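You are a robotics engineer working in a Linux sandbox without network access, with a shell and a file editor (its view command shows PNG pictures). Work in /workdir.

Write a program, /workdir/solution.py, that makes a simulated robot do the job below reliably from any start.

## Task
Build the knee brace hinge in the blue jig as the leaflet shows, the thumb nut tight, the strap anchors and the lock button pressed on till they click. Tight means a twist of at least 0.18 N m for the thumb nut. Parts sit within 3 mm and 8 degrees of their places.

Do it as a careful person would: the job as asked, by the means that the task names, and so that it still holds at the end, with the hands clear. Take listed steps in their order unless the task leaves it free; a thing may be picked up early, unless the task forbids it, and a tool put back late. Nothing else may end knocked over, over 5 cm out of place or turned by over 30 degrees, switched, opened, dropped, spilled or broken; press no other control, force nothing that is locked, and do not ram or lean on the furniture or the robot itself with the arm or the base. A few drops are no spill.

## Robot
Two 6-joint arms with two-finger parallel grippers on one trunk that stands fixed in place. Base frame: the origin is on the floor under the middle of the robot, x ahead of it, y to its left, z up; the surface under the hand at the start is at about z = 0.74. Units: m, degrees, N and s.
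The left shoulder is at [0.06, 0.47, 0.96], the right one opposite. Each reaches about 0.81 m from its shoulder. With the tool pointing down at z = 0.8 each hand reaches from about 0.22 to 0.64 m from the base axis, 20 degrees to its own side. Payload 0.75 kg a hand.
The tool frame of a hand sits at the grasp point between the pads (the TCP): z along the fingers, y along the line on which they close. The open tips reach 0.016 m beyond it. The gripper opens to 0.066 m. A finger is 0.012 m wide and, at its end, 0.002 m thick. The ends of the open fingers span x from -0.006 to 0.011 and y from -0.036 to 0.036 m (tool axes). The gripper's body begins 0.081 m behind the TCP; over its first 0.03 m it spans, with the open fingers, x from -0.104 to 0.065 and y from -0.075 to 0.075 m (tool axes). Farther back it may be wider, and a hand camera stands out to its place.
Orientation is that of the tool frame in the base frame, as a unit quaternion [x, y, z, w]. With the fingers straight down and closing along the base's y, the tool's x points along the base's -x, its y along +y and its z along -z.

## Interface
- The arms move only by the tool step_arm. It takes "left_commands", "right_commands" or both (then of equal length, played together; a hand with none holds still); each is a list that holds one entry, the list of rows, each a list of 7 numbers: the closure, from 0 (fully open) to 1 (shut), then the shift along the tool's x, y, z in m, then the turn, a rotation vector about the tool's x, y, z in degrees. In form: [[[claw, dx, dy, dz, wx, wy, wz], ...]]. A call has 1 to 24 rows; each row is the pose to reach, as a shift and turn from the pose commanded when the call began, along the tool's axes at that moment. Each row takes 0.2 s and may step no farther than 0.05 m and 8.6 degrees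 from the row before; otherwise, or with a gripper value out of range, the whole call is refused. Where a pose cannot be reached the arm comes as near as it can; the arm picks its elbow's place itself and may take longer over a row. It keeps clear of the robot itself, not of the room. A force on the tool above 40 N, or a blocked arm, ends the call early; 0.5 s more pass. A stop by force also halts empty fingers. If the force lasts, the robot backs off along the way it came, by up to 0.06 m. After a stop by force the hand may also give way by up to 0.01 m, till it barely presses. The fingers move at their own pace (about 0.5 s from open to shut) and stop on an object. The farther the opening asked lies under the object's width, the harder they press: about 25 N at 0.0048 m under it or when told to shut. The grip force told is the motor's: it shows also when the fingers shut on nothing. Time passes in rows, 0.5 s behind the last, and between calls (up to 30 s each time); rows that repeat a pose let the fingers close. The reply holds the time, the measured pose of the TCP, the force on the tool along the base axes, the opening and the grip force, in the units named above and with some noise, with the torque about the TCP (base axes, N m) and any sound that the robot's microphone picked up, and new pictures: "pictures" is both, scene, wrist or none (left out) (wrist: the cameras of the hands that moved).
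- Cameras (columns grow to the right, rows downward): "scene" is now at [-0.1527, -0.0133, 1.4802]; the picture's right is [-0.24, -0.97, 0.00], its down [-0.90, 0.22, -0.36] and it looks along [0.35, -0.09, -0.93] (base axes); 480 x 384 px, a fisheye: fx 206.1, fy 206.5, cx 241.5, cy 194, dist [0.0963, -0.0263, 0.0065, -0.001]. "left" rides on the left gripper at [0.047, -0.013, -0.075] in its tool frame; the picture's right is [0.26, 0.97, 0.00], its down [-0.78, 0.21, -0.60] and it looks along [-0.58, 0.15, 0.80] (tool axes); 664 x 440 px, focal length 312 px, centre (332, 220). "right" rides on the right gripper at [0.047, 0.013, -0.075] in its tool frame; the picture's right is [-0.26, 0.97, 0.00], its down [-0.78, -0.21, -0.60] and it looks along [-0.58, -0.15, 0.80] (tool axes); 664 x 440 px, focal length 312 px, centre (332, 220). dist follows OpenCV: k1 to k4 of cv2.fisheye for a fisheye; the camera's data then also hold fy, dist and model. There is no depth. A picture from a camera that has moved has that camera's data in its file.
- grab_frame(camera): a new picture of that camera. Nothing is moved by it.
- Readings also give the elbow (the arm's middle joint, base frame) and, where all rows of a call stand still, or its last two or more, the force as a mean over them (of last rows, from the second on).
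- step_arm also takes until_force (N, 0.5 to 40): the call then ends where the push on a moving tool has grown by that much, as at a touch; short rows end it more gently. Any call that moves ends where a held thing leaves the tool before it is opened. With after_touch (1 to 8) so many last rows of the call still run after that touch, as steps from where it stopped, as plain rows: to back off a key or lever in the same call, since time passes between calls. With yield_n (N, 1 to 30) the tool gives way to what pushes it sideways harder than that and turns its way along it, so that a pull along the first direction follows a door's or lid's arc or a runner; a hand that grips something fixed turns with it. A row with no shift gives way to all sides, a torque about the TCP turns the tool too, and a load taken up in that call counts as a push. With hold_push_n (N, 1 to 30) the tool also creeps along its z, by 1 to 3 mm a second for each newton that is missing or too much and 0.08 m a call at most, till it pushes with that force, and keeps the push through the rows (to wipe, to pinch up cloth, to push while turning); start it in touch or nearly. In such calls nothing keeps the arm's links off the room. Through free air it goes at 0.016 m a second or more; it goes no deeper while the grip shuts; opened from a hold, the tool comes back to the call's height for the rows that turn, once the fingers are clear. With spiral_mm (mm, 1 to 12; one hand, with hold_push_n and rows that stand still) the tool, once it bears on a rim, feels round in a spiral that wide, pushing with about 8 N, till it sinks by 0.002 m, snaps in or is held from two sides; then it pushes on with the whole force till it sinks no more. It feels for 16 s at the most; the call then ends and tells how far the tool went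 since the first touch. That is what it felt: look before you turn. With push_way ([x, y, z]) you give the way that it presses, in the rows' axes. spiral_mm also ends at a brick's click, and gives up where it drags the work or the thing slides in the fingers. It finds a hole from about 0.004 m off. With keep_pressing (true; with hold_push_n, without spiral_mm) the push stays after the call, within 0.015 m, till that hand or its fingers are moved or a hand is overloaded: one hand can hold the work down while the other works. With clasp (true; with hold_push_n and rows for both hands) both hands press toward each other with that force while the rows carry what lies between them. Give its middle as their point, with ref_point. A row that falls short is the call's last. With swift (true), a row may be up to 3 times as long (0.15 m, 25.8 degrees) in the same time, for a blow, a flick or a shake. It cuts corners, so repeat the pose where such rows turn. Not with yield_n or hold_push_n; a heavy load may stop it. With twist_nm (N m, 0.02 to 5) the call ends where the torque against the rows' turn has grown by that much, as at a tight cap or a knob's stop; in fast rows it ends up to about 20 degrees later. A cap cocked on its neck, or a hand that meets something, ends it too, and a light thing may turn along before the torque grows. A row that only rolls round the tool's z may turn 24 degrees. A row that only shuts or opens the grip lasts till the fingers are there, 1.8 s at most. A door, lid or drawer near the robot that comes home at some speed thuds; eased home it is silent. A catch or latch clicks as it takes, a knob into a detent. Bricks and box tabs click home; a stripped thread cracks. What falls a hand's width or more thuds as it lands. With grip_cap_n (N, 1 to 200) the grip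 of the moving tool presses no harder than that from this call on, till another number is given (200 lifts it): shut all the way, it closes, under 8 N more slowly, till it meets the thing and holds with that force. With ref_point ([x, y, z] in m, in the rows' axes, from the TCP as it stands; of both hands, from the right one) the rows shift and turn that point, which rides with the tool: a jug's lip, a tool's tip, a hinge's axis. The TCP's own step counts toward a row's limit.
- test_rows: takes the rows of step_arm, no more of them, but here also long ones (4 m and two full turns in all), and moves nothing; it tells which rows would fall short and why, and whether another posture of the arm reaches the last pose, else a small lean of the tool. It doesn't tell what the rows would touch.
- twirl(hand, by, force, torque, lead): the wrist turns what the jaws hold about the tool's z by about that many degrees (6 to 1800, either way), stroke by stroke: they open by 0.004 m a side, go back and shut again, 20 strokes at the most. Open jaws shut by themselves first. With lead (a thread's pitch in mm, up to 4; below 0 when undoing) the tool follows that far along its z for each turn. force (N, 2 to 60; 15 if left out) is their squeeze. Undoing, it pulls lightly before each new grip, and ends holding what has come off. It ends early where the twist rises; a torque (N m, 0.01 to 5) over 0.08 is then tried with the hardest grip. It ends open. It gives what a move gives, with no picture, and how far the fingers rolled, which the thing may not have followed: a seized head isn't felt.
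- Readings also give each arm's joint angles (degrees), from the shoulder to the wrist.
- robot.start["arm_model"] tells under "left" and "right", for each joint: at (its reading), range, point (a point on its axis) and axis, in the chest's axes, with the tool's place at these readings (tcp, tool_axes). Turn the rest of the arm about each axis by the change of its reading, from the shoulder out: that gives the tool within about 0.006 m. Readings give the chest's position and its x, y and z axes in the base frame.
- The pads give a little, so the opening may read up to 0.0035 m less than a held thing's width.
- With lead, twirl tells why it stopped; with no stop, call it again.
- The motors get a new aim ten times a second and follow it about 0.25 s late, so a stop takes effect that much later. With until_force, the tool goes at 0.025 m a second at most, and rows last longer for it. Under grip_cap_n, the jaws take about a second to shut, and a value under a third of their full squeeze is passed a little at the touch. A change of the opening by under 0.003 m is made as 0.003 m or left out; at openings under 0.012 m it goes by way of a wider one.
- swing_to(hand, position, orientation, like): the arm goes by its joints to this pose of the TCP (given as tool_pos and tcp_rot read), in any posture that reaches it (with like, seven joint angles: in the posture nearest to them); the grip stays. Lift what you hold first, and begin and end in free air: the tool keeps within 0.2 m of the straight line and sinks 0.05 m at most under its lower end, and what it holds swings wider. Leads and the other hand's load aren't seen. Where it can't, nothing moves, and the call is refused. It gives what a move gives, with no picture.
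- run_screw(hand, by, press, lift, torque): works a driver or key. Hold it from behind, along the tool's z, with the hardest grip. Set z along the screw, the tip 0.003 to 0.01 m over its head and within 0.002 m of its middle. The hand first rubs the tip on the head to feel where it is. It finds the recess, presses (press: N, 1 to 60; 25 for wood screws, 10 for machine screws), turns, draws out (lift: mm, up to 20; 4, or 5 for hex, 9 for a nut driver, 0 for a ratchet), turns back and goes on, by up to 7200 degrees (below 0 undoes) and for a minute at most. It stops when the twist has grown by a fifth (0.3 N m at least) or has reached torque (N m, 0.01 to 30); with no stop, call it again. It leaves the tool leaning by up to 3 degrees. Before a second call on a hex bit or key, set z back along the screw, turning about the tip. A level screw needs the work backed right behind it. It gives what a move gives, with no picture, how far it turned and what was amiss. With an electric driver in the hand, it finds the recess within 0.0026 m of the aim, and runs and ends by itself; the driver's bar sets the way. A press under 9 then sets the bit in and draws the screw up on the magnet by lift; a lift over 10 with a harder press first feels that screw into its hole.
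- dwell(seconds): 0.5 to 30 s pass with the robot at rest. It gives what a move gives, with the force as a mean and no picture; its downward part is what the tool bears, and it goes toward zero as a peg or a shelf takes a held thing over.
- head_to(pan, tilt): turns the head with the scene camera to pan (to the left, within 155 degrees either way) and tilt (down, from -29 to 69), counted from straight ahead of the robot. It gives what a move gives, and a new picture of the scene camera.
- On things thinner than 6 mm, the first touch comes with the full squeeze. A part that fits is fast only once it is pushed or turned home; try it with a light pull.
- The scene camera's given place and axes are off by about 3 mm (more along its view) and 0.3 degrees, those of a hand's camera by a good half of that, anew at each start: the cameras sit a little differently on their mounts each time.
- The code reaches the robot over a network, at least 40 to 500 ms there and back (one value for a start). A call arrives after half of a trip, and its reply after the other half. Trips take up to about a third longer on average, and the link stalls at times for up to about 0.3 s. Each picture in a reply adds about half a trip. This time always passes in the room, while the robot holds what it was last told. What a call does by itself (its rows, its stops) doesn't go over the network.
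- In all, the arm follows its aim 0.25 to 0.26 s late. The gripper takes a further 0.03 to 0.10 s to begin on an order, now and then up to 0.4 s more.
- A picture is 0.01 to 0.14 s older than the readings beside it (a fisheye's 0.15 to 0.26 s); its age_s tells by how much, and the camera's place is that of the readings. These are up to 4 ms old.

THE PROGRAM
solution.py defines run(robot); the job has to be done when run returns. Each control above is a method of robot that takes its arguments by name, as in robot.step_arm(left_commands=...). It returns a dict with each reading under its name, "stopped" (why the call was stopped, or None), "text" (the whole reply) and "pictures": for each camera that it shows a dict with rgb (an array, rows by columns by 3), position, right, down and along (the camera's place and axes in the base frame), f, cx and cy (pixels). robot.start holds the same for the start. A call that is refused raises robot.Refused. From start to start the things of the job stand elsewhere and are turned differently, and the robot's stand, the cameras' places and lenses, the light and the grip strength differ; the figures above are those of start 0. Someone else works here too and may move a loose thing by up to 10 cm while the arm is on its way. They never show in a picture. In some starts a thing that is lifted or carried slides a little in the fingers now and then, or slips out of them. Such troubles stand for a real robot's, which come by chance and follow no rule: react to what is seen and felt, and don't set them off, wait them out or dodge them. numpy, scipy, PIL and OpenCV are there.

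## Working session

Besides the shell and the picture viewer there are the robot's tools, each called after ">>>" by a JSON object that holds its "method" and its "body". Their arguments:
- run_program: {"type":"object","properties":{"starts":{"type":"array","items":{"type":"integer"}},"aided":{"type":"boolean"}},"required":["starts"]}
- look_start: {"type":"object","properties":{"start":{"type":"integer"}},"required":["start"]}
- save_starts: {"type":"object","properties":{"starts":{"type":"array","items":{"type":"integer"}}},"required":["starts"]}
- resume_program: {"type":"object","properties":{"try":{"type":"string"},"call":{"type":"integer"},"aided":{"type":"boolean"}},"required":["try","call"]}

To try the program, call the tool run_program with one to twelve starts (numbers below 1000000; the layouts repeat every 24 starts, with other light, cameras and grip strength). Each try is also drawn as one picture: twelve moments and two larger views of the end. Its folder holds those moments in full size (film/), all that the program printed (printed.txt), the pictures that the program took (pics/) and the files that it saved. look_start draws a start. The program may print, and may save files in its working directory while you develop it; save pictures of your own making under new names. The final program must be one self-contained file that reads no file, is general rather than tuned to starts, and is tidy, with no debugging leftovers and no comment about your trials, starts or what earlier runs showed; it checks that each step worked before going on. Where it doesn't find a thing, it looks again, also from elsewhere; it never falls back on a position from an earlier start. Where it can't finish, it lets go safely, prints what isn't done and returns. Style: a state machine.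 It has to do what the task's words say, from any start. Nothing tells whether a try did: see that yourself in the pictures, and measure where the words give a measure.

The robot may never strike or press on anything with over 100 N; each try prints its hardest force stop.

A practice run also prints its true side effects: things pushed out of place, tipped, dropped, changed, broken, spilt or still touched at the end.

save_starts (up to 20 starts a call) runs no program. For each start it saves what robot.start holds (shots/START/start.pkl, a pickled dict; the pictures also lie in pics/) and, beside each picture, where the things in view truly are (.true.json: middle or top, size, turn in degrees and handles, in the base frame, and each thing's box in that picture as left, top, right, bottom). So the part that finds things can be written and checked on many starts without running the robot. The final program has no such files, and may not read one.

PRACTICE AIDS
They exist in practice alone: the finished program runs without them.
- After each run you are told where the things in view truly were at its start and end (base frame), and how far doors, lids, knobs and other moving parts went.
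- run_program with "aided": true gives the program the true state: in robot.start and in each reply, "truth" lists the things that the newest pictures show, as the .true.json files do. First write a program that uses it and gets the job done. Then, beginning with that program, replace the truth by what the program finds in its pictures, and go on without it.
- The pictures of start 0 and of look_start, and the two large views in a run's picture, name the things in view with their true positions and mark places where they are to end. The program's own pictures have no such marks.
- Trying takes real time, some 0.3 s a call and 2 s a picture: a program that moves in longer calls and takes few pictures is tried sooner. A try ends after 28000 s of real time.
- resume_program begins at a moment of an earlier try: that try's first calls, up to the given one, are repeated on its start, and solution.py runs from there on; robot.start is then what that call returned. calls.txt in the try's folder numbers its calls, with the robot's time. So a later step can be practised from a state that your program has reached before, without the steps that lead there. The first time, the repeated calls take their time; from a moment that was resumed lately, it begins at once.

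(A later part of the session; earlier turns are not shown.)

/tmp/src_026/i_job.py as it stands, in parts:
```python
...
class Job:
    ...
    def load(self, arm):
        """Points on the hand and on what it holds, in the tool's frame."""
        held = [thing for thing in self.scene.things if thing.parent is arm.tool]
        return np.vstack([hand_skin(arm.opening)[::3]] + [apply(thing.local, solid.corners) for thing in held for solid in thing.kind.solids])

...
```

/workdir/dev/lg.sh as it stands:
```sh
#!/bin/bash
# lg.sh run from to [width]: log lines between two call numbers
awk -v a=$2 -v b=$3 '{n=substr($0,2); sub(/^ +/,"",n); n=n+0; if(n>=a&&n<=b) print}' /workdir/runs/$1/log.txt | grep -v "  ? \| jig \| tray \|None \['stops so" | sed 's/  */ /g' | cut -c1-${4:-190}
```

```bash
cd /workdir; dev/lg.sh 026_start7 199 385 150 | grep -v "hub 0\.\|glide" | sed 's/ d \[.*| seen/ seen/' | cut -c1-140
```

```text
[199 287.3] sits hub [ 0.7 0.6 -0.2] tilt 0.2 turned 0.2
[199 287.3] == next_step step 5 cpu 14 at 04:05:10
[199 287.3] == choose step 6 cpu 14 at 04:05:10
[199 287.3] plan washer left cost 6.8 tilt 39 drop 6.0 relay False width 26 skew 0
[199 287.3] == pick step 6 cpu 15 at 04:05:10
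[202 294.8] left washer 0.92 n46 seen [433. -88.3 758. ] true [0.436, -0.089] foot 0.758 yaw -89.0 tilt 0
[203 297.3] hover: miss [-2.2 0.4 8.3] [ 0.5 0.2 -0.1] F [-4. -1. 2.] open 38.0
[204 297.3] left washer 0.85 n56 seen [433.5 -87.7 757.7] true [0.436, -0.089] foot 0.758 yaw -89.0 tilt 0
[206 299.6] grasp: miss [ 0.9 -0.4 0.7] [ 0.4 -0.1 0.1] F [-2. -1. 1.] open 38.0
[207 300.8] opening 24.5 of 26
[208 302.4] == place step 6 cpu 15 at 04:05:34
[210 305.9] left washer 0.50 n18 seen [565.9 29.9 830.7] true [0.57, 0.029] foot 0.83 yaw -50.0 tilt 0
[211 308.3] hover: miss [-0.1 2.4 3.7] [0. 0.6 0.1] F [-2. -1. 0.] open 24.5
[212 308.3] left washer 0.64 n23 seen [591. 12.5 813.1] true [0.595, 0.011] foot 0.812 yaw -50.0 tilt 1
[216 313.0] hover: miss [ 3.2 -0. 10. ] [ 0.1 -0.1 0.1] F [-0. 1. 1.] open 24.5
[219 316.1] sink 7.1: miss [ 1.8 -0.2 4.9] [ 0.2 -0.6 0.3] F [ 2. -1. 2.] open 24.5
[220 317.1] sink 4.9: miss [ 1.8 -0.7 3.4] [ 0.1 -0.8 0.2] F [1. 0. 5.] open 24.2
[221 317.8] sink 3.4: miss [ 1.3 -0.6 2.3] [ 0.2 -0.6 0.2] F [1. 0. 0.] open 24.0
[222 318.6] sink 2.3: miss [ 0.5 -0.7 1. ] [ 0.1 -0.4 0.1] F [-2. 1. 3.] open 23.6
[223 318.6] left washer 0.29 n9 seen [589.6 10. 802.7] true [0.594, 0.009] foot 0.794 yaw -64.0 tilt 44
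[223 318.6] entered 34 at 35.1 tilt 0.4: miss [ 0.7 -0.8 1.1] [ 0.3 -0.3 0.1] F [-2. 1. 3.] open 23.6
[224 321.2] sink 29.2: miss [ 1.4 -0.9 28. ] [ 0.5 -0.5 0.2] F [-4. 0. 6.] open 23.0
[225 323.5] sink 28.0: miss [ 2. -0.9 27.3] [ 0.4 -0.7 0.2] F [-3. 1. 7.] open 23.0
[226 323.5] left washer 0.30 n9 seen [590.5 8.9 801.3] true [0.594, 0.009] foot 0.793 yaw -69.0 tilt 43
[226 323.5] entered 6 at 33.3 tilt 0.7: miss [ 1.8 -1.1 27.3] [ 0.4 -0.6 0.2] F [-3. 1. 7.] open 23.0
[229 327.5] left washer 0.39 n11 seen [569.1 29.4 839.4] true [0.57, 0.029] foot 0.827 yaw -69.0 tilt 43
[230 329.9] hover: miss [ 1.5 -0.1 10.4] [-0.2 -0. 0.3] F [-1. -1. 1.] open 22.9
[231 329.9] left washer 0.26 n9 seen [588.3 7.9 816.9] true [0.594, 0.009] foot 0.812 yaw -70.0 tilt 43
[235 334.8] hover: miss [ 2.7 0. 10.9] [ 0. -0.3 0.4] F [1. 1. 0.] open 22.9
[239 338.7] sink 7.6: miss [ 0.5 -0.5 0.5] [-0.1 -0.2 0.2] F [-0. 0. 3.] open 22.9
[240 338.7] left washer 0.26 n9 seen [589.5 10. 802.7] true [0.593, 0.009] foot 0.795 yaw -70.0 tilt 43
[240 338.7] entered 34 at 34.6 tilt 0.2: miss [ 0.5 -0.7 0.6] [-0.1 -0.2 0.2] F [-0. 0. 3.] open 22.9
[241 341.3] sink 28.7: miss [ 1.5 -0.7 26.6] [-0. -0.5 0.2] F [-1. -1. 1.] open 22.9
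[242 343.6] sink 26.6: miss [ 1.2 -1.1 26.1] [ 0. -0.7 0.2] F [-1. 1. 7.] open 22.9
[243 343.6] left washer 0.33 n9 seen [590.4 8.4 800.5] true [0.593, 0.009] foot 0.794 yaw -69.0 tilt 41
[243 343.6] entered 6 at 32.1 tilt 0.6: miss [ 1.4 -1. 26.1] [ 0.1 -0.6 0.2] F [-1. 1. 7.] open 22.9
[246 347.8] left washer 0.32 n13 seen [563.4 27.8 828.7] true [0.569, 0.031] foot 0.824 yaw -69.0 tilt 42
[247 350.2] hover: miss [ 3. -1. 12.5] [ 0.1 -0.3 0.1] F [ 1. -1. 1.] open 22.9
[248 350.2] left washer 0.36 n10 seen [591.9 10. 827.7] true [0.592, 0.009] foot 0.816 yaw -69.0 tilt 41
[249 352.2] hover: miss [ 1.5 -0.2 9.6] [-0.1 -0.1 0.2] F [-0. 1. 1.] open 22.9
[253 357.1] hover: miss [1.2 0.3 7.3] [-0. 0.1 0.1] F [2. 1. 0.] open 22.9
[254 357.1] left washer 0.36 n14 seen [586.4 3.6 812.9] true [0.592, 0.011] foot 0.81 yaw -70.0 tilt 42
[258 361.2] sink 7.8: miss [ 1.9 -0.6 5.8] [-0.1 -0.8 -0.1] F [1. 1. 3.] open 22.9
[259 362.2] sink 5.8: miss [ 2.1 -1. 4.9] [-0.1 -0.9 -0.1] F [ 1. -0. 5.] open 22.9
[260 362.2] left washer 0.26 n11 seen [586.5 11.5 799.9] true [0.592, 0.009] foot 0.801 yaw -69.0 tilt 41
[260 362.2] entered 34 at 39.1 tilt 1.0: miss [ 2.2 -1. 5.1] [-0.1 -1. -0. ] F [ 1. -0. 5.] open 22.9
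[263 366.0] left washer 0.35 n13 seen [562.2 28.2 828.6] true [0.568, 0.031] foot 0.825 yaw -69.0 tilt 41
[264 368.4] hover: miss [ 3. -0.3 11.7] [ 0.1 -0.5 0. ] F [1. 0. 1.] open 22.9
[265 368.4] left washer 0.38 n11 seen [594.1 8.4 826.8] true [0.595, 0.007] foot 0.815 yaw -69.0 tilt 41
[270 373.1] sink 7.3: miss [-0.1 -0.5 1.4] [ 0.2 -0.3 0. ] F [ 1. -0. 1.] open 22.9
[271 373.9] sink 1.4: miss [-0.4 -0.6 -0.3] [ 0.2 -0.3 0. ] F [-0. 1. 1.] open 22.9
[272 373.9] left washer 0.35 n11 seen [591.3 7.2 811. ] true [0.592, 0.009] foot 0.795 yaw -69.0 tilt 41
[272 373.9] entered 34 at 33.8 tilt 0.3: miss [-0.2 -0.8 -0.2] [ 0.2 -0.2 -0. ] F [-0. 1. 1.] open 22.9
[273 376.4] sink 27.8: miss [ 1.3 -1.1 25.8] [ 0.2 -0.6 -0.2] F [-1. -1. 4.] open 22.9
[274 378.6] sink 25.8: miss [ 0.8 -1.2 25.4] [ 0. -0.4 0. ] F [-3. -0. 5.] open 22.8
[275 378.6] left washer 0.36 n11 seen [591.9 4.7 808.5] true [0.593, 0.008] foot 0.794 yaw -70.0 tilt 42
[275 378.6] entered 6 at 31.6 tilt 0.4: miss [ 0.8 -1.1 25.7] [ 0. -0.4 0.1] F [-3. -0. 5.] open 22.8
[278 382.8] left washer 0.52 n15 seen [568.2 22.6 844.6] true [0.569, 0.027] foot 0.828 yaw -70.0 tilt 42
[279 385.2] hover: miss [ 0.9 -3.7 11.8] [ 0.1 -0.6 -0.1] F [ 1. -1. 2.] open 22.8
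[280 385.2] left washer 0.34 n10 seen [587. 8.3 822.1] true [0.589, 0.012] foot 0.805 yaw -72.0 tilt 41
[286 392.0] hover: miss [ 0.9 -3.9 15.1] [0.1 0.3 0.3] F [2. 0. 1.] open 22.8
[292 398.6] hover: miss [ 1.2 -5. 12.2] [-0.2 0.4 0.2] F [ 2. -1. 0.] open 22.8
[293 398.6] left washer 0.31 n10 seen [587.9 8.9 827.9] true [0.588, 0.011] foot 0.805 yaw -71.0 tilt 40
[294 400.6] hover: miss [ 1.4 -4.1 13. ] [ 0.2 0.3 -0.1] F [-2. 1. 1.] open 22.8
[300 407.5] hover: miss [ 5.8 -3.3 19.5] [-0. -0.2 0.5] F [ 0. -1. 1.] open 22.8
[306 413.9] sink 14.7: miss [ 3.1 -4.5 14.7] [-0.2 -0.9 0.3] F [ 5. -1. 4.] open 22.7
[307 415.4] sink 14.7: miss [ 3.1 -4.5 14.8] [-0.2 -0.9 0.3] F [ 5. -0. 4.] open 22.7
[308 415.4] left washer 0.29 n9 seen [589.4 6.3 817.6] true [0.59, 0.01] foot 0.801 yaw -70.0 tilt 39
[308 415.4] entered 34 at 48.8 tilt 0.9: miss [ 3.2 -4.5 14.8] [-0.1 -0.9 0.3] F [ 5. -0. 4.] open 22.7
[311 419.2] left washer 0.46 n14 seen [565.7 30.5 837.7] true [0.566, 0.034] foot 0.818 yaw -71.0 tilt 39
[312 421.7] hover: miss [ 1.4 -3.4 9.8] [-0.4 -0.1 -0.1] F [-1. -1. 3.] open 22.7
[313 421.7] left washer 0.29 n9 seen [587.1 7.3 820.6] true [0.587, 0.011] foot 0.804 yaw -71.0 tilt 39
[319 428.8] hover: miss [ 1.6 -3.3 12.2] [-0.1 0.2 0. ] F [ 2. -1. 1.] open 22.7
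[325 435.6] hover: miss [ 1.9 -6.6 16.8] [ 0.2 -0. -0. ] F [-1. -0. 1.] open 22.6
[326 435.6] left washer 0.44 n13 seen [583.9 5.6 831.2] true [0.586, 0.008] foot 0.811 yaw -71.0 tilt 39
[327 437.6] hover: miss [ 1.3 -4.2 12.3] [-0.2 0. 0. ] F [ 2. -1. 1.] open 22.6
[333 444.5] hover: miss [ 3.3 -4.7 21. ] [-0. -0.3 0.3] F [ 1. -1. 1.] open 22.4
[339 450.9] sink 14.4: miss [ 1.5 -2.9 14.2] [-0.2 -0.7 -0.1] F [-0. -2. 4.] open 22.1
[340 452.4] sink 14.2: miss [ 1.6 -2.9 14.3] [-0.2 -0.8 -0.1] F [-0. -2. 4.] open 22.1
[341 452.4] left washer 0.32 n9 seen [587.3 6.7 818.1] true [0.588, 0.01] foot 0.802 yaw -70.0 tilt 41
[341 452.4] entered 34 at 48.2 tilt 0.7: miss [ 1.6 -3. 14.2] [-0.2 -0.7 -0.1] F [-0. -2. 4.] open 22.1
[344 456.0] left washer 0.39 n12 seen [560.7 30.8 839.1] true [0.564, 0.031] foot 0.82 yaw -70.0 tilt 41
[345 458.4] hover: miss [ 0.6 -4.4 11. ] [-0.2 0.1 -0.1] F [-1. 0. 1.] open 22.0
[346 458.4] left washer 0.45 n14 seen [585.6 11.3 826.9] true [0.586, 0.013] foot 0.806 yaw -70.0 tilt 42
[352 465.5] hover: miss [ 3.1 -5.3 16.1] [-0. 0.1 0.1] F [-2. 0. 1.] open 21.2
[353 467.3] hover: miss [ 2.9 -3.7 10.1] [-0. -0.2 -0.1] F [-0. -1. 1.] open 21.2
[354 467.3] left washer 0.35 n11 seen [588.3 9.7 825.7] true [0.588, 0.012] foot 0.805 yaw -70.0 tilt 43
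[360 474.3] hover: miss [ 6.4 -5.3 18.9] [ 0. -0.1 -0.1] F [ 1. -0. 1.] open 21.1
[361 476.1] hover: miss [ 2.1 -4.5 7.8] [-0.1 -0.2 -0.4] F [2. 0. 3.] open 21.1
[367 482.5] sink 13.7: miss [ 2.6 -5.1 13.2] [-0.2 -0.9 -0.5] F [ 5. -2. 4.] open 21.1
[368 483.9] sink 13.2: miss [ 2.7 -5.2 13.2] [-0.2 -0.9 -0.5] F [ 5. -2. 4.] open 21.0
[369 483.9] left washer 0.46 n14 seen [583.8 6.8 822.3] true [0.587, 0.011] foot 0.8 yaw -70.0 tilt 42
[369 483.9] entered 34 at 47.2 tilt 0.9: miss [ 2.6 -5.5 13.2] [-0.2 -0.9 -0.5] F [ 5. -2. 4.] open 21.0
[372 487.4] left washer 0.46 n13 seen [564.7 32.3 839. ] true [0.565, 0.035] foot 0.821 yaw -70.0 tilt 43
[373 489.8] hover: miss [ 1.4 -2.8 10.2] [-0.4 -0.1 -0.2] F [-0. -1. 2.] open 21.0
[374 489.8] left washer 0.34 n10 seen [590.1 9.3 825.6] true [0.59, 0.012] foot 0.805 yaw -70.0 tilt 43
[380 497.2] hover: miss [ 3. -5.8 16.3] [-0. 0.2 -0.1] F [2. 1. 1.] open 21.0
[381 499.0] == recover step 6 cpu 21 at 04:14:07
[383 501.8] == search step 6 cpu 21 at 04:14:12
[385 504.3] left washer 0.03 n1 seen [424.4 -86.6 757.9] true [0.435, -0.029] foot 0.758 yaw -89.0 tilt 0
```

```bash
cd /workdir; cat > dev/tr.py <<'E'
"""tr.py run name [from to]: true pose of things of that name whenever it changes"""
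import sys,pickle
C=pickle.load(open(f'/workdir/runs/{sys.argv[1]}/calls.pkl','rb')); a,b=(map(int,sys.argv[3:5]) if len(sys.argv)>4 else (0,99999)); last=None
for n,name,kw,r in C:
    T=r.get('truth'); T=T.get('things',T) if isinstance(T,dict) else T
    if not T or not a<=n<=b: continue
    now=[(t['centre'],t['yaw'],t['tilt']) for t in T if sys.argv[2] in t['name']]
    if now and now!=last: print(n,now); last=now
E
python3 dev/tr.py 026_start8 "thigh bar" 300 800; dev/lg.sh 026_start8 595 770 150 | grep "stroke" | cut -c1-130
```

```text
300 [([0.594, 0.116, 0.827], -90.0, 0)]
301 [([0.593, 0.115, 0.823], -90.0, 0)]
302 [([0.592, 0.115, 0.817], -90.0, 0)]
303 [([0.592, 0.115, 0.816], -90.0, 0)]
304 [([0.594, 0.115, 0.825], -90.0, 1)]
305 [([0.594, 0.116, 0.823], -90.0, 1)]
306 [([0.593, 0.114, 0.819], -90.0, 1)]
307 [([0.592, 0.115, 0.815], -90.0, 1)]
308 [([0.593, 0.116, 0.822], -90.0, 1)]
310 [([0.593, 0.115, 0.82], -90.0, 1)]
311 [([0.593, 0.114, 0.816], -90.0, 1)]
312 [([0.593, 0.114, 0.808], -90.0, 1)]
314 [([0.591, 0.114, 0.779], -90.0, 1)]
315 [([0.592, 0.113, 0.778], -90.0, 1)]
317 [([0.592, 0.113, 0.778], -90.0, 0)]
577 [([0.592, 0.114, 0.778], -90.0, 0)]
579 [([0.593, 0.114, 0.788], -89.0, 5)]
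580 [([0.58, 0.091, 0.8], -94.0, 4)]
582 [([0.601, 0.114, 0.792], -96.0, 2)]
583 [([0.601, 0.113, 0.792], -96.0, 2)]
585 [([0.601, 0.113, 0.791], -96.0, 2)]
586 [([0.601, 0.113, 0.791], -95.0, 2)]
587 [([0.601, 0.113, 0.792], -95.0, 3)]
588 [([0.603, 0.114, 0.792], -96.0, 3)]
589 [([0.603, 0.113, 0.792], -96.0, 1)]
591 [([0.603, 0.113, 0.792], -96.0, 2)]
592 [([0.603, 0.113, 0.792], -96.0, 3)]
593 [([0.603, 0.112, 0.791], -96.0, 7)]
596 [([0.603, 0.112, 0.791], -97.0, 7)]
607 [([0.604, 0.112, 0.791], -96.0, 7)]
608 [([0.604, 0.112, 0.791], -97.0, 8)]
609 [([0.604, 0.112, 0.791], -96.0, 8)]
611 [([0.604, 0.112, 0.791], -97.0, 7)]
612 [([0.604, 0.112, 0.791], -96.0, 7)]
613 [([0.604, 0.112, 0.791], -97.0, 8)]
615 [([0.604, 0.112, 0.791], -96.0, 8)]
619 [([0.604, 0.112, 0.791], -96.0, 7)]
620 [([0.604, 0.112, 0.791], -97.0, 8)]
623 [([0.604, 0.112, 0.791], -96.0, 8)]
624 [([0.604, 0.112, 0.791], -97.0, 7)]
625 [([0.604, 0.112, 0.791], -97.0, 8)]
627 [([0.605, 0.111, 0.791], -96.0, 8)]
628 [([0.605, 0.112, 0.791], -97.0, 7)]
629 [([0.605, 0.111, 0.791], -97.0, 7)]
631 [([0.609, 0.112, 0.778], -99.0, 1)]
632 [([0.609, 0.112, 0.778], -99.0, 0)]
643 [([0.61, 0.112, 0.778], -99.0, 0)]
648 [([0.61, 0.113, 0.778], -100.0, 0)]
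660 [([0.61, 0.112, 0.778], -100.0, 0)]
663 [([0.61, 0.113, 0.778], -100.0, 0)]
687 [([0.611, 0.113, 0.778], -100.0, 0)]
699 [([0.611, 0.113, 0.778], -100.0, 1)]
700 [([0.611, 0.112, 0.778], -100.0, 0)]
703 [([0.611, 0.113, 0.778], -100.0, 0)]
711 [([0.611, 0.112, 0.778], -100.0, 0)]
744 [([0.611, 0.112, 0.778], -100.0, 1)]
745 [([0.611, 0.112, 0.778], -100.0, 0)]
748 [([0.611, 0.112, 0.778], -101.0, 0)]
751 [([0.611, 0.113, 0.778], -101.0, 0)]
752 [([0.612, 0.112, 0.778], -101.0, 0)]
753 [([0.613, 0.112, 0.778], -102.0, 0)]
755 [([0.613, 0.112, 0.778], -102.0, 1)]
756 [([0.613, 0.112, 0.778], -101.0, 1)]
757 [([0.612, 0.112, 0.778], -101.0, 0)]
759 [([0.613, 0.112, 0.778], -102.0, 0)]
[599 956.6] stroke left 72
[610 982.8] stroke 1 turned 72 tight False height -0.5: miss [ 0.1 -3. 1.3] [ 0. -0.1 -0.1] F [ 0. -0. 0.] open 47.5
[614 991.7] stroke 2 turned 72 tight False height -0.8: miss [-1.7 -0.3 0. ] [ 0.1 0. -0.2] F [-2. 3. 0.] open 47.5
[618 1001.0] stroke 3 turned 71 tight False height -0.8: miss [-0.4 -0.8 -0.4] [ 0. 0.3 -0.1] F [-3. 5. 2.] open 47.5
[622 1010.1] stroke 4 turned 72 tight False height -1.0: miss [-1.5 -1.3 0.4] [-0.1 0.2 -0. ] F [-4. 5. -0.] open 47.9
[626 1019.2] stroke 5 turned 72 tight False height -1.3: miss [-1.4 -0.8 -0.4] [ 0.1 -0.1 -0.4] F [-4. 4. 1.] open 47.5
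[630 1028.3] stroke 6 turned 72 tight False height -1.8: miss [-1.2 -0.4 0.5] [ 0.2 0.2 -0.1] F [-2. 4. 1.] open 47.5
[634 1037.5] stroke 7 turned 71 tight False height -1.9: miss [-1. 0.1 0.2] [-0.1 0.2 0.1] F [-4. 4. 1.] open 47.5
[638 1046.2] stroke 8 turned 72 tight False height -2.0: miss [-0.9 -1.2 0.7] [ 0.2 -0.2 -0.2] F [-4. 5. 1.] open 47.9
[642 1055.1] stroke 9 turned 71 tight False height -2.2: miss [-0.2 0.9 -0.1] [-0. -0.1 -0.1] F [-3. 3. 1.] open 47.5
[646 1064.0] stroke 10 turned 72 tight False height -2.5: miss [0.2 0.5 0.2] [ 0.1 -0.1 0.1] F [-4. 5. 1.] open 48.2
[650 1073.0] stroke 11 turned 72 tight False height -3.1: miss [ 2. -0.9 1.5] [ 0. -0. 0.3] F [-4. 5. 1.] open 47.9
[654 1081.7] stroke 12 turned 72 tight False height -3.2: miss [ 0.2 0.7 -1.6] [0.1 0.1 0.1] F [-3. 4. 0.] open 48.6
[658 1091.0] stroke 13 turned 72 tight False height -3.0: miss [-1.9 -1.3 -1. ] [ 0.1 -0.2 -0.1] F [-3. 4. 1.] open 48.6
[662 1100.0] stroke 14 turned 71 tight False height -3.5: miss [-0.2 1.3 0.2] [-0. 0.2 0.2] F [-4. 4. 1.] open 47.5
[666 1109.0] stroke 15 turned 72 tight False height -3.7: miss [0.4 0.3 0.2] [-0. -0.3 -0.1] F [-5. 4. 2.] open 48.2
[670 1118.2] stroke 16 turned 72 tight False height -4.0: miss [ 1.3 -1.7 0.7] [-0.2 0.2 0.1] F [-3. 3. 0.] open 47.9
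[674 1126.9] stroke 17 turned 72 tight False height -4.2: miss [-0.4 0.5 -0.8] [ 0.1 -0.1 -0.2] F [-3. 4. 1.] open 48.2
[678 1135.8] stroke 18 turned 72 tight False height -4.6: miss [ 0.5 -0.1 -0.3] [-0. -0.1 -0.2] F [-3. 4. 0.] open 47.5
[682 1144.8] stroke 19 turned 72 tight False height -4.7: miss [ 1.5 0.3 -0.1] [-0.1 0. -0. ] F [-4. 3. 1.] open 47.5
[686 1153.7] stroke 20 turned 72 tight False height -5.0: miss [-1. -1.1 1. ] [ 0.1 -0.1 -0.2] F [-3. 4. 1.] open 47.9
[690 1162.7] stroke 21 turned 72 tight False height -5.4: miss [-0.5 -0.2 1.3] [0.1 0. 0.2] F [-1. 1. 1.] open 47.9
[694 1172.1] stroke 22 turned 72 tight False height -5.5: miss [-0.8 0.1 0.4] [0. 0. 0.1] F [-3. 3. 1.] open 47.5
[698 1181.5] stroke 23 turned 72 tight False height -6.0: miss [-1.3 -1.2 0.3] [-0.1 0.2 -0.3] F [-4. 4. 1.] open 47.5
[702 1190.7] stroke 24 turned 72 tight False height -6.3: miss [-0.4 1.3 0.8] [-0. 0.1 -0.1] F [-4. 5. 1.] open 47.5
[710 1205.0] stroke 25 turned 72 tight False height -6.3: miss [ 0.2 -2.3 1.5] [-0.2 -0.1 -0.1] F [ 0. -1. 1.] open 47.9
[718 1219.1] stroke 26 turned 72 tight False height -6.5: miss [-1.4 -0.4 1.3] [ 0.1 0.2 -0.2] F [-3. 4. 0.] open 47.5
[726 1233.5] stroke 27 turned 71 tight False height -6.7: miss [-0.3 -0.1 0.6] [-0.1 -0.3 -0.2] F [-3. 4. 0.] open 48.2
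[734 1248.0] stroke 28 turned 72 tight False height -6.9: miss [-0.6 0.2 0.9] [-0.1 0.1 -0. ] F [-3. 4. 1.] open 47.9
[742 1262.3] stroke 29 turned 72 tight False height -7.2: miss [-0.4 0.8 0.3] [0. 0.1 0. ] F [-4. 5. 1.] open 48.2
[750 1276.7] stroke 30 turned 72 tight False height -7.3: miss [ 0.1 -0.7 0.1] [ 0.1 0. -0. ] F [-4. 3. 1.] open 47.5
[758 1290.3] stroke 31 turned 59 tight True height -7.2: miss [-0.2 0.3 -0.7] [0.3 0. 0. ] F [-4. 3. 1.] open 48.2
[764 1300.5] stroke 32 turned 36 tight True height -7.2: miss [-0.4 -0.5 -0.8] [-0.1 0.1 -0. ] F [-4. 3. 2.] open 48.2
```

```bash
cd /workdir; dev/lg.sh 026_start9 330 384 170 | grep -v "hub 0\." | cut -c1-170
```

```text
[330 430.5] right calf bar 0.97 n144 d [ 0.1 1.4 0.5 0.5 0. -0.4] s 2 | seen [588.7 13.4 778.5] true [0.591, -0.082] foot 0.778 yaw -90.0 tilt 0
[330 430.5] right cuff 0.97 n127 d [ 0.1 0.3 0.3 -0.1 0. 0.1] s 1 | seen [588.8 -83.8 766.7] true [0.591, -0.085] foot 0.766 yaw -90.0 tilt 0
[330 430.5] right cuff 0.91 n116 d [-1.5 -0.2 0.4 -0.5 0.1 -0.2] s 3 | seen [ 589.6 -163.7 766.5] true [0.592, -0.164] foot 0.766 yaw -90.0 tilt 0
[330 430.5] right washer 0.00 n0 d [0. 0. 0. 0. 0. 0.] s 0 | seen [588.6 12.8 774.9] true [0.592, 0.011] foot 0.775 yaw -60.0 tilt 0
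[330 430.5] sits calf bar [ 0. 0.3 -0. ] tilt 0.3 turned 0.2
[330 430.5] == next_step step 9 cpu 20 at 04:11:32
[330 430.5] == choose step 10 cpu 20 at 04:11:32
[330 430.5] plan washer left cost 7.3 tilt 39 drop 5.9 relay False width 26 skew 0
[330 430.5] == pick step 10 cpu 20 at 04:11:32
[333 441.3] left washer 0.96 n47 d [ 0.1 0.1 -0. -0. -0. -0. ] s 0 | seen [416.7 -32.6 757.9] true [0.419, -0.033] foot 0.758 yaw -89.0 tilt 0
[334 443.8] hover: miss [-2.2 -1.2 9.8] [-0.1 -0. 0.1] F [-2. -1. 1.] open 38.0
[335 443.8] left washer 0.89 n56 d [-0.1 -0.1 -0.1 -0. -0. 0. ] s 0 | seen [416.6 -32.7 757.9] true [0.419, -0.033] foot 0.758 yaw -89.0 tilt 0
[336 445.0] glide: miss [-1.7 -0.5 5.1] [-0.1 0.1 0.2] F [-2. -1. 1.] open 38.0
[337 446.0] glide: miss [-0.5 0.3 1.2] [-0.1 -0.1 0.3] F [-3. -2. 1.] open 38.0
[338 446.8] glide: miss [ 0.4 -0.3 -0.4] [-0.1 -0.1 0.3] F [-2. -1. 1.] open 38.0
[338 446.8] grasp: miss [ 0.4 -0.3 -0.4] [-0.1 -0.1 0.3] F [-2. -1. 1.] open 38.0
[339 447.9] opening 24.8 of 26
[340 449.5] == place step 10 cpu 20 at 04:12:03
[342 454.1] left calf bar 0.82 n111 d [ 0.1 -0.4 0. -0.2 0.5 -0. ] s 3 | seen [588.8 11.9 778.3] true [0.591, -0.082] foot 0.778 yaw -90.0 tilt 0
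[342 454.1] left washer 0.79 n26 d [-0. 0.1 -0.2 0.2 -0.1 0. ] s 0 | seen [563.5 31.2 833.7] true [0.567, 0.03] foot 0.833 yaw -43.0 tilt 0
[343 456.5] hover: miss [ 2.1 1. 11.2] [-0. 0. 0.1] F [1. 0. 2.] open 24.8
[344 456.5] left calf bar 0.79 n139 d [ 0.2 -0.1 -0.2 -0.1 0.3 -0.1] s 1 | seen [588.9 11.7 778.1] true [0.591, -0.082] foot 0.778 yaw -90.0 tilt 0
[344 456.5] left washer 0.82 n26 d [-0.4 0.1 0. -0.7 -0.6 0. ] s 1 | seen [590.3 11.4 820.9] true [0.594, 0.01] foot 0.82 yaw -42.0 tilt 0
[345 457.7] glide: miss [0.1 0.7 6.2] [ 0.1 -0.3 0.2] F [1. 0. 1.] open 24.8
[346 458.7] glide: miss [ 0.2 -0. 1.9] [ 0.1 -0.3 0.2] F [1. 1. 1.] open 24.8
[347 459.5] glide: miss [ 0.1 0. -0.3] [ 0.1 -0.3 0.2] F [-0. 1. 1.] open 24.8
[348 460.6] sink 7.2: miss [ 2.3 -0.3 5.2] [ 0.1 -1. 0.1] F [-1. -0. 4.] open 24.8
[349 461.6] sink 5.2: miss [ 2.3 -0.4 5. ] [ 0.1 -1. 0.1] F [0. 1. 5.] open 24.8
[350 461.6] left washer 0.87 n30 d [-0.2 0.1 0.3 2.1 0.6 -0. ] s 1 | seen [590.1 9.8 807.5] true [0.594, 0.009] foot 0.806 yaw -42.0 tilt 2
[350 461.6] entered 20 at 25.4 tilt 1.3: miss [ 2.4 -0.4 5.4] [1.2 0.5 0.1] F [1. 1. 5.] open 24.8
[353 465.8] left calf bar 0.83 n116 d [ 0. -0.1 -0.2 -0.1 0.2 -0. ] s 0 | seen [589.1 11.5 778. ] true [0.591, -0.082] foot 0.778 yaw -90.0 tilt 0
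[353 465.8] left washer 0.92 n27 d [-0.9 0.6 0.3 0.4 1.8 0.2] s 1 | seen [564.2 30.5 832.9] true [0.569, 0.029] foot 0.831 yaw -43.0 tilt 2
[354 468.2] hover: miss [ 2.6 0.6 11.4] [-0. -0.3 0.1] F [-0. -0. 2.] open 24.8
[355 468.2] left calf bar 0.79 n138 d [ 0. 0. -0.2 -0.1 0.2 -0.1] s 1 | seen [589. 11.6 777.9] true [0.591, -0.082] foot 0.778 yaw -90.0 tilt 0
[355 468.2] left washer 0.86 n25 d [-0.7 0.6 0.2 0.2 0. 0. ] s 1 | seen [590.1 11.5 821.3] true [0.595, 0.009] foot 0.82 yaw -43.0 tilt 1
[356 469.4] glide: miss [0.9 1. 6.4] [ 0.1 -0.2 0.1] F [ 1. -0. 2.] open 24.8
[357 470.4] glide: miss [-0.3 -0.1 0.8] [ 0.1 -0.2 0.2] F [1. 0. 1.] open 24.8
[358 471.5] sink 8.3: miss [ 0.5 -0.2 4.8] [ 0.1 -0.5 0.1] F [-2. 0. 2.] open 24.8
[359 472.5] sink 4.8: miss [ 0.6 -0.2 4.5] [ 0.1 -0.5 0.1] F [-1. 0. 3.] open 24.8
[360 473.5] sink 4.5: miss [ 0.6 -0.1 4.3] [ 0.3 -0.5 0.2] F [-2. 1. 5.] open 24.8
[361 473.5] left washer 0.91 n31 d [-0.3 0.2 0.3 5.5 4.5 0.1] s 13 | seen [588.6 11.4 806.9] true [0.594, 0.009] foot 0.804 yaw -43.0 tilt 8
[361 473.5] entered 20 at 24.7 tilt 5.7: miss [ 0.5 -0.2 4.7] [1.5 5.5 0.3] F [-2. 1. 5.] open 24.8
[364 477.8] left calf bar 0.82 n112 d [ 0.1 -0.2 -0.2 -0. 0.2 -0.2] s 1 | seen [589.4 11.4 778.1] true [0.591, -0.082] foot 0.778 yaw -90.0 tilt 0
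[364 477.8] left washer 0.89 n25 d [-1. 0.9 0.2 1. 1.6 0.1] s 1 | seen [562. 30.2 835. ] true [0.568, 0.028] foot 0.833 yaw -43.0 tilt 3
[364 477.8] == set_down step 10 cpu 21 at 04:13:29
[366 483.4] left washer 0.67 n32 d [-0.1 0.5 0.2 0.8 0.3 -0.1] s 1 | seen [417.2 -32.8 789. ] true [0.42, -0.036] foot 0.788 yaw -90.0 tilt 1
[367 485.4] hover: miss [-2.6 -2.5 10.1] [-0.1 0. -0.1] F [-1. -2. 2.] open 24.8
[368 486.4] glide: miss [-1.9 -1.7 6. ] [-0. 0.1 -0. ] F [-2. -2. 2.] open 24.8
[369 487.3] glide: miss [-0.7 -0.9 3. ] [-0.1 0. -0.1] F [-2. -2. 1.] open 24.8
[370 488.1] glide: miss [ 0. -0.7 2.8] [ 0.1 0. -0. ] F [-3. -3. 3.] open 24.8
[371 488.9] glide: miss [1. 0.4 3.1] [ 0.1 -0.1 -0. ] F [-2. -2. 2.] open 24.8
[372 489.7] glide: miss [1.4 0.5 3.1] [-0. -0.3 -0. ] F [-3. -2. 3.] open 24.8
[373 490.6] sink 6.1: miss [2.1 1. 6. ] [ 0.1 -0.4 -0. ] F [-2. -1. 4.] open 24.8
[374 491.6] sink 6.0: miss [2.4 1.1 6. ] [ 0.1 -0.4 -0. ] F [-2. -1. 4.] open 24.8
[376 494.8] == choose step 10 cpu 21 at 04:14:01
[376 494.8] plan washer left cost 7.6 tilt 39 drop 6.4 relay False width 26 skew 0
[376 494.8] == pick step 10 cpu 22 at 04:14:01
[378 497.3] left washer 0.42 n19 d [ -3. -10.3 0.1 0. 0. -0.1] s 23 | seen [413.6 -42.9 758. ] true [0.417, -0.058] foot 0.748 yaw 65.0 tilt 180
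[378 497.3] == search step 10 cpu 22 at 04:14:05
[381 506.5] right washer 0.07 n2 d [ -1.8 -11.3 -0.1 0. -0. 0. ] s 25 | seen [414.8 -43.9 757.8] true [0.417, -0.058] foot 0.748 yaw 65.0 tilt 180
[381 506.5] + washer [ 0.415 -0.057 0.747] 1 d [ 0.2 0.1 -0.4 -0.2 0.2 -0.3] s 0 | seen [415.3 -57.2 747.1] true [0.417, -0.058] foot 0.748 yaw 65.0 tilt 180
[381 506.5] == choose step 10 cpu 22 at 04:14:15
[381 506.5] == search step 10 cpu 24 at 04:14:17
```

```bash
cd /workdir; dev/lg.sh 026_start8 556 600 175 | grep -v "washer 0\." | cut -c1-175; python3 dev/tr.py 026_start8 "hub" 570 640;  python3 dev/tr.py 026_start8 "nut" 570 600
```

```text
[556 896.2] glide: miss [-0.9 -1.5 6.8] [-0. 0.1 -0.5] F [ 1. -3. 1.] open 46.8
[557 897.4] glide: miss [-1.1 -0.5 3.5] [-0.1 0. -0.4] F [ 1. -2. 1.] open 46.8
[558 898.4] glide: miss [0.2 0.4 2.4] [ 0.1 0.1 -0.2] F [ 1. -3. 1.] open 46.8
[559 899.4] glide: miss [0.3 0.2 1.2] [ 0. -0. -0.3] F [ 2. -3. 1.] open 46.8
[560 900.4] glide: miss [ 0.3 0.4 -0. ] [ 0. -0. -0.3] F [ 2. -3. 1.] open 46.8
[560 900.4] grasp: miss [ 0.3 0.4 -0. ] [ 0. -0. -0.3] F [ 2. -3. 1.] open 46.8
[561 902.3] opening 33.5 of 35
[562 904.1] == place step 14 cpu 31 at 04:27:02
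[565 912.3] right hub 0.78 n12 d [-0.2 0.1 -0. -0. -0. -0. ] s 0 | seen [589.5 16. 762.1] true [0.599, 0.01] foot 0.762 yaw -90.0 tilt 0
[565 912.3] right plate 0.88 n53 d [-0. -0.1 0. 0.1 0.1 -0.3] s 1 | seen [588.7 15.9 785.2] true [0.598, 0.01] foot 0.785 yaw -91.0 tilt 0
[565 912.3] right nut 0.97 n83 d [-0.8 -0.5 0.2 -0. 1.6 -0.5] s 4 | seen [567.8 -5.5 833.3] true [0.57, -0.011] foot 0.833 yaw 25.0 tilt 1
[566 915.3] hover: miss [1.6 1.4 6.7] [0.1 0.2 0.1] F [-1. -0. 1.] open 32.8
[567 915.3] right hub 0.70 n13 d [-0.1 0.1 0. -0. -0. -0. ] s 0 | seen [589.5 16. 762.1] true [0.599, 0.01] foot 0.762 yaw -90.0 tilt 0
[567 915.3] right plate 0.93 n46 d [ 0. 0.1 0. 0. 0.1 -0.2] s 1 | seen [588.8 16. 785.1] true [0.598, 0.01] foot 0.785 yaw -91.0 tilt 0
[567 915.3] right nut 0.98 n87 d [-0.2 -0.1 0. 0.1 0.4 -0.4] s 1 | seen [589.3 17.5 816.1] true [0.592, 0.012] foot 0.816 yaw 26.0 tilt 0
[568 917.1] glide: miss [0.9 0.1 4. ] [0.2 0.3 0. ] F [1. 0. 2.] open 32.8
[569 918.3] glide: miss [-0.8 -0. -1.9] [0.2 0.5 0.1] F [ 1. -0. 0.] open 32.8
[570 920.5] hover: miss [ 3. -1.3 10.2] [0.2 0.1 0. ] F [1. 1. 0.] open 32.8
[571 922.5] hover: miss [1.1 0.5 5.9] [-0.1 -0. 0.2] F [1. 0. 0.] open 32.8
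[572 922.5] right hub 0.75 n14 d [-0. -0. -0. -0. -0. -0.] s 0 | seen [589.5 16. 762.1] true [0.599, 0.01] foot 0.762 yaw -90.0 tilt 0
[572 922.5] right plate 0.94 n46 d [ 0.1 0. -0. -0. 0.1 -0.1] s 0 | seen [588.8 16. 785.1] true [0.598, 0.01] foot 0.785 yaw -91.0 tilt 0
[572 922.5] right nut 0.97 n85 d [-0.1 -0.1 0. -0. 0.2 -0.3] s 0 | seen [590. 16.8 815.3] true [0.592, 0.011] foot 0.815 yaw 26.0 tilt 1
[573 924.3] glide: miss [-0.2 0.4 1.4] [-0.2 0.2 -0.1] F [-2. -0. 1.] open 32.8
[574 925.3] glide: miss [0.1 0.2 1.3] [-0.2 0.1 -0.1] F [0. 0. 1.] open 32.8
[575 926.3] glide: miss [-0.2 0.1 -0.6] [-0.2 0.1 -0.1] F [-1. 1. 1.] open 32.8
[576 927.7] sink 8.6: miss [1.4 0. 6.1] [-0.3 -0.6 -0. ] F [-3. 1. 5.] open 32.8
[577 928.9] sink 6.1: miss [ 1.4 -0.1 5.9] [-0.3 -0.6 -0. ] F [-4. 1. 5.] open 32.8
[578 928.9] right nut 0.97 n84 d [-0.2 -0. 0. 0.2 0.1 -0.2] s 0 | seen [589.7 16.4 806.6] true [0.593, 0.011] foot 0.806 yaw 26.0 tilt 1
[578 928.9] entered 0 at 6.2 tilt 0.6: miss [0.7 0.2 6.2] [-0.1 -0.6 -0.2] F [-4. 1. 5.] open 32.8
[581 933.4] right hub 0.05 n1 d [-0.3 0.5 -0.1 -0. -0. -0. ] s 0 | seen [589.1 16.5 762. ] true [0.579, -0.013] foot 0.791 yaw -86.0 tilt 0
[581 933.4] right plate 0.06 n3 d [-0.1 0. -0.3 0. 0. 0. ] s 0 | seen [588.6 16. 784.9] true [0.579, -0.013] foot 0.813 yaw -84.0 tilt 6
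[581 933.4] right nut 0.85 n69 d [ 0.2 -0. -0. 0. -0.4 -0.1] s 0 | seen [568.9 -8.2 829.5] true [0.572, -0.013] foot 0.829 yaw 26.0 tilt 0
[582 936.7] hover: miss [0.1 1.6 7.5] [-0. 0.6 0.5] F [-1. 0. -1.] open 32.4
[583 936.7] right hub 0.05 n1 d [ 1.3 -1.6 2.9 3.2 2.7 -0. ] s 15 | seen [590.8 14.4 765. ] true [0.598, 0.01] foot 0.777 yaw -91.0 tilt 1
[583 936.7] right plate 0.11 n8 d [-1.2 2.8 5.5 1. -0.1 2.3] s 90 | seen [587.5 18.7 790.7] true [0.598, 0.01] foot 0.799 yaw -89.0 tilt 5
[583 936.7] right nut 0.85 n82 d [-0.2 -0.1 0. -0.6 0.7 -1.2] s 2 | seen [587.8 16.5 816.5] true [0.591, 0.01] foot 0.816 yaw 26.0 tilt 1
[584 938.6] glide: miss [-0.3 1.5 1.6] [ 0.1 1.5 -0.5] F [-2. 2. 0.] open 32.4
[585 939.6] glide: miss [-0.3 1.3 1.2] [ 0.1 1.5 -0.5] F [-2. 1. -0.] open 32.4
[586 940.6] glide: miss [0.4 0.7 1. ] [ 0.2 1.1 -0.6] F [-0. 1. -1.] open 32.4
[587 941.6] glide: miss [0.7 0. 0.4] [ 0.1 1.1 -0.5] F [ 1. 1. -0.] open 32.4
[588 943.8] hover: miss [ 2. -0.6 9. ] [-0. 0.4 -0.2] F [ 2. -0. -1.] open 32.4
[589 945.0] glide: miss [ 1.2 -0.2 6.5] [ 0.1 0.3 -0.2] F [1. 0. 0.] open 32.4
[590 946.2] glide: miss [ 0.4 -0.1 2.8] [ 0. 0.1 -0.2] F [1. 1. 0.] open 32.4
[591 947.2] glide: miss [ 0.3 -0.3 1.3] [ 0.1 0.1 -0.2] F [ 0. -0. -0.] open 32.4
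[592 948.2] glide: miss [ 0.1 -0.2 -0. ] [ 0.1 0.1 -0.2] F [ 2. 1. -0.] open 32.4
[593 949.6] sink 9.2: miss [ 0.2 -0.1 1.1] [ 0.1 0.1 -0.1] F [ 2. -0. -0.] open 32.4
[594 950.6] sink 1.1: miss [-0.1 0. -0.1] [ 0.1 0.1 -0.1] F [ 1. -0. -1.] open 32.4
[595 950.6] right nut 0.88 n87 d [-0. 0. -0. -0.1 0.3 -1.1] s 0 | seen [589. 15.2 801. ] true [0.592, 0.01] foot 0.801 yaw 26.0 tilt 0
[595 950.6] entered 0 at 0.6 tilt 0.4: miss [-0.1 -0.1 0.6] [ 0.2 0.3 -0.9] F [ 1. -0. -1.] open 32.4
[595 950.6] == release step 14 cpu 32 at 04:30:53
[597 954.1] == check step 14 cpu 32 at 04:31:03
[599 956.6] right nut 0.94 n84 d [-0. 0. -0.5 -0. -0.1 -1.6] s 1 | seen [589.4 15.8 799.9] true [0.591, 0.01] foot 0.8 yaw 26.0 tilt 0
[599 956.6] right hub 0.00 n0 d [0. 0. 0. 0. 0. 0.] s 0 | seen [589.3 16. 761.8] true [0.599, 0.01] foot 0.762 yaw -91.0 tilt 0
[599 956.6] right plate 0.67 n30 d [ 1.4 0.8 1.5 0.3 -0.1 0.5] s 25 | seen [590. 16.7 786.5] true [0.599, 0.01] foot 0.787 yaw -90.0 tilt 1
[599 956.6] sits nut [-0.1 -0. -0.4] tilt 0.1 turned 0.0
[599 956.6] == reach_nut step 14 cpu 32 at 04:31:07
[599 956.6] stroke left 72
570 [([0.599, 0.01, 0.785], -90.0, 0)]
576 [([0.6, 0.01, 0.784], -90.0, 0)]
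579 [([0.602, 0.01, 0.804], -90.0, 1)]
580 [([0.579, -0.013, 0.815], -86.0, 0)]
582 [([0.598, 0.01, 0.802], -91.0, 1)]
584 [([0.598, 0.01, 0.797], -90.0, 1)]
585 [([0.598, 0.01, 0.796], -90.0, 1)]
586 [([0.599, 0.01, 0.796], -91.0, 1)]
588 [([0.601, 0.01, 0.804], -91.0, 1)]
589 [([0.6, 0.01, 0.801], -91.0, 0)]
590 [([0.6, 0.01, 0.798], -91.0, 0)]
591 [([0.599, 0.009, 0.796], -91.0, 0)]
592 [([0.599, 0.009, 0.795], -91.0, 0)]
593 [([0.599, 0.01, 0.787], -91.0, 0)]
594 [([0.599, 0.009, 0.786], -91.0, 0)]
596 [([0.599, 0.01, 0.785], -91.0, 0)]
607 [([0.599, 0.01, 0.785], -92.0, 0)]
608 [([0.599, 0.011, 0.785], -93.0, 0)]
611 [([0.599, 0.01, 0.786], -92.0, 1)]
612 [([0.6, 0.01, 0.785], -92.0, 1)]
613 [([0.6, 0.01, 0.785], -92.0, 0)]
615 [([0.6, 0.01, 0.785], -91.0, 0)]
616 [([0.6, 0.01, 0.785], -92.0, 0)]
619 [([0.601, 0.01, 0.785], -91.0, 0)]
620 [([0.6, 0.01, 0.785], -92.0, 0)]
623 [([0.601, 0.009, 0.786], -91.0, 1)]
624 [([0.6, 0.009, 0.786], -91.0, 2)]
625 [([0.6, 0.01, 0.785], -91.0, 0)]
627 [([0.601, 0.009, 0.786], -91.0, 2)]
628 [([0.6, 0.009, 0.786], -92.0, 2)]
629 [([0.6, 0.01, 0.785], -91.0, 0)]
631 [([0.601, 0.01, 0.785], -91.0, 1)]
632 [([0.6, 0.01, 0.785], -91.0, 0)]
635 [([0.601, 0.009, 0.785], -91.0, 1)]
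636 [([0.601, 0.009, 0.786], -91.0, 2)]
637 [([0.601, 0.01, 0.785], -91.0, 0)]
639 [([0.601, 0.009, 0.785], -91.0, 0)]
640 [([0.601, 0.009, 0.785], -91.0, 1)]
570 [([0.595, 0.011, 0.832], 26.0, 1)]
571 [([0.592, 0.011, 0.828], 26.0, 1)]
572 [([0.592, 0.011, 0.827], 26.0, 1)]
573 [([0.591, 0.01, 0.823], 26.0, 1)]
574 [([0.592, 0.01, 0.823], 26.0, 1)]
575 [([0.591, 0.01, 0.821], 26.0, 1)]
576 [([0.593, 0.011, 0.819], 26.0, 1)]
577 [([0.593, 0.011, 0.818], 26.0, 1)]
579 [([0.594, 0.01, 0.831], 25.0, 1)]
580 [([0.572, -0.013, 0.841], 26.0, 0)]
582 [([0.591, 0.011, 0.829], 26.0, 1)]
583 [([0.591, 0.01, 0.829], 26.0, 1)]
584 [([0.591, 0.01, 0.824], 26.0, 1)]
585 [([0.591, 0.01, 0.823], 26.0, 1)]
586 [([0.592, 0.01, 0.823], 26.0, 1)]
588 [([0.593, 0.011, 0.831], 26.0, 1)]
589 [([0.593, 0.01, 0.828], 26.0, 0)]
590 [([0.592, 0.01, 0.825], 26.0, 0)]
591 [([0.592, 0.01, 0.823], 26.0, 0)]
592 [([0.592, 0.01, 0.822], 26.0, 0)]
593 [([0.592, 0.01, 0.814], 26.0, 0)]
594 [([0.592, 0.01, 0.813], 26.0, 0)]
596 [([0.591, 0.01, 0.812], 26.0, 0)]
```

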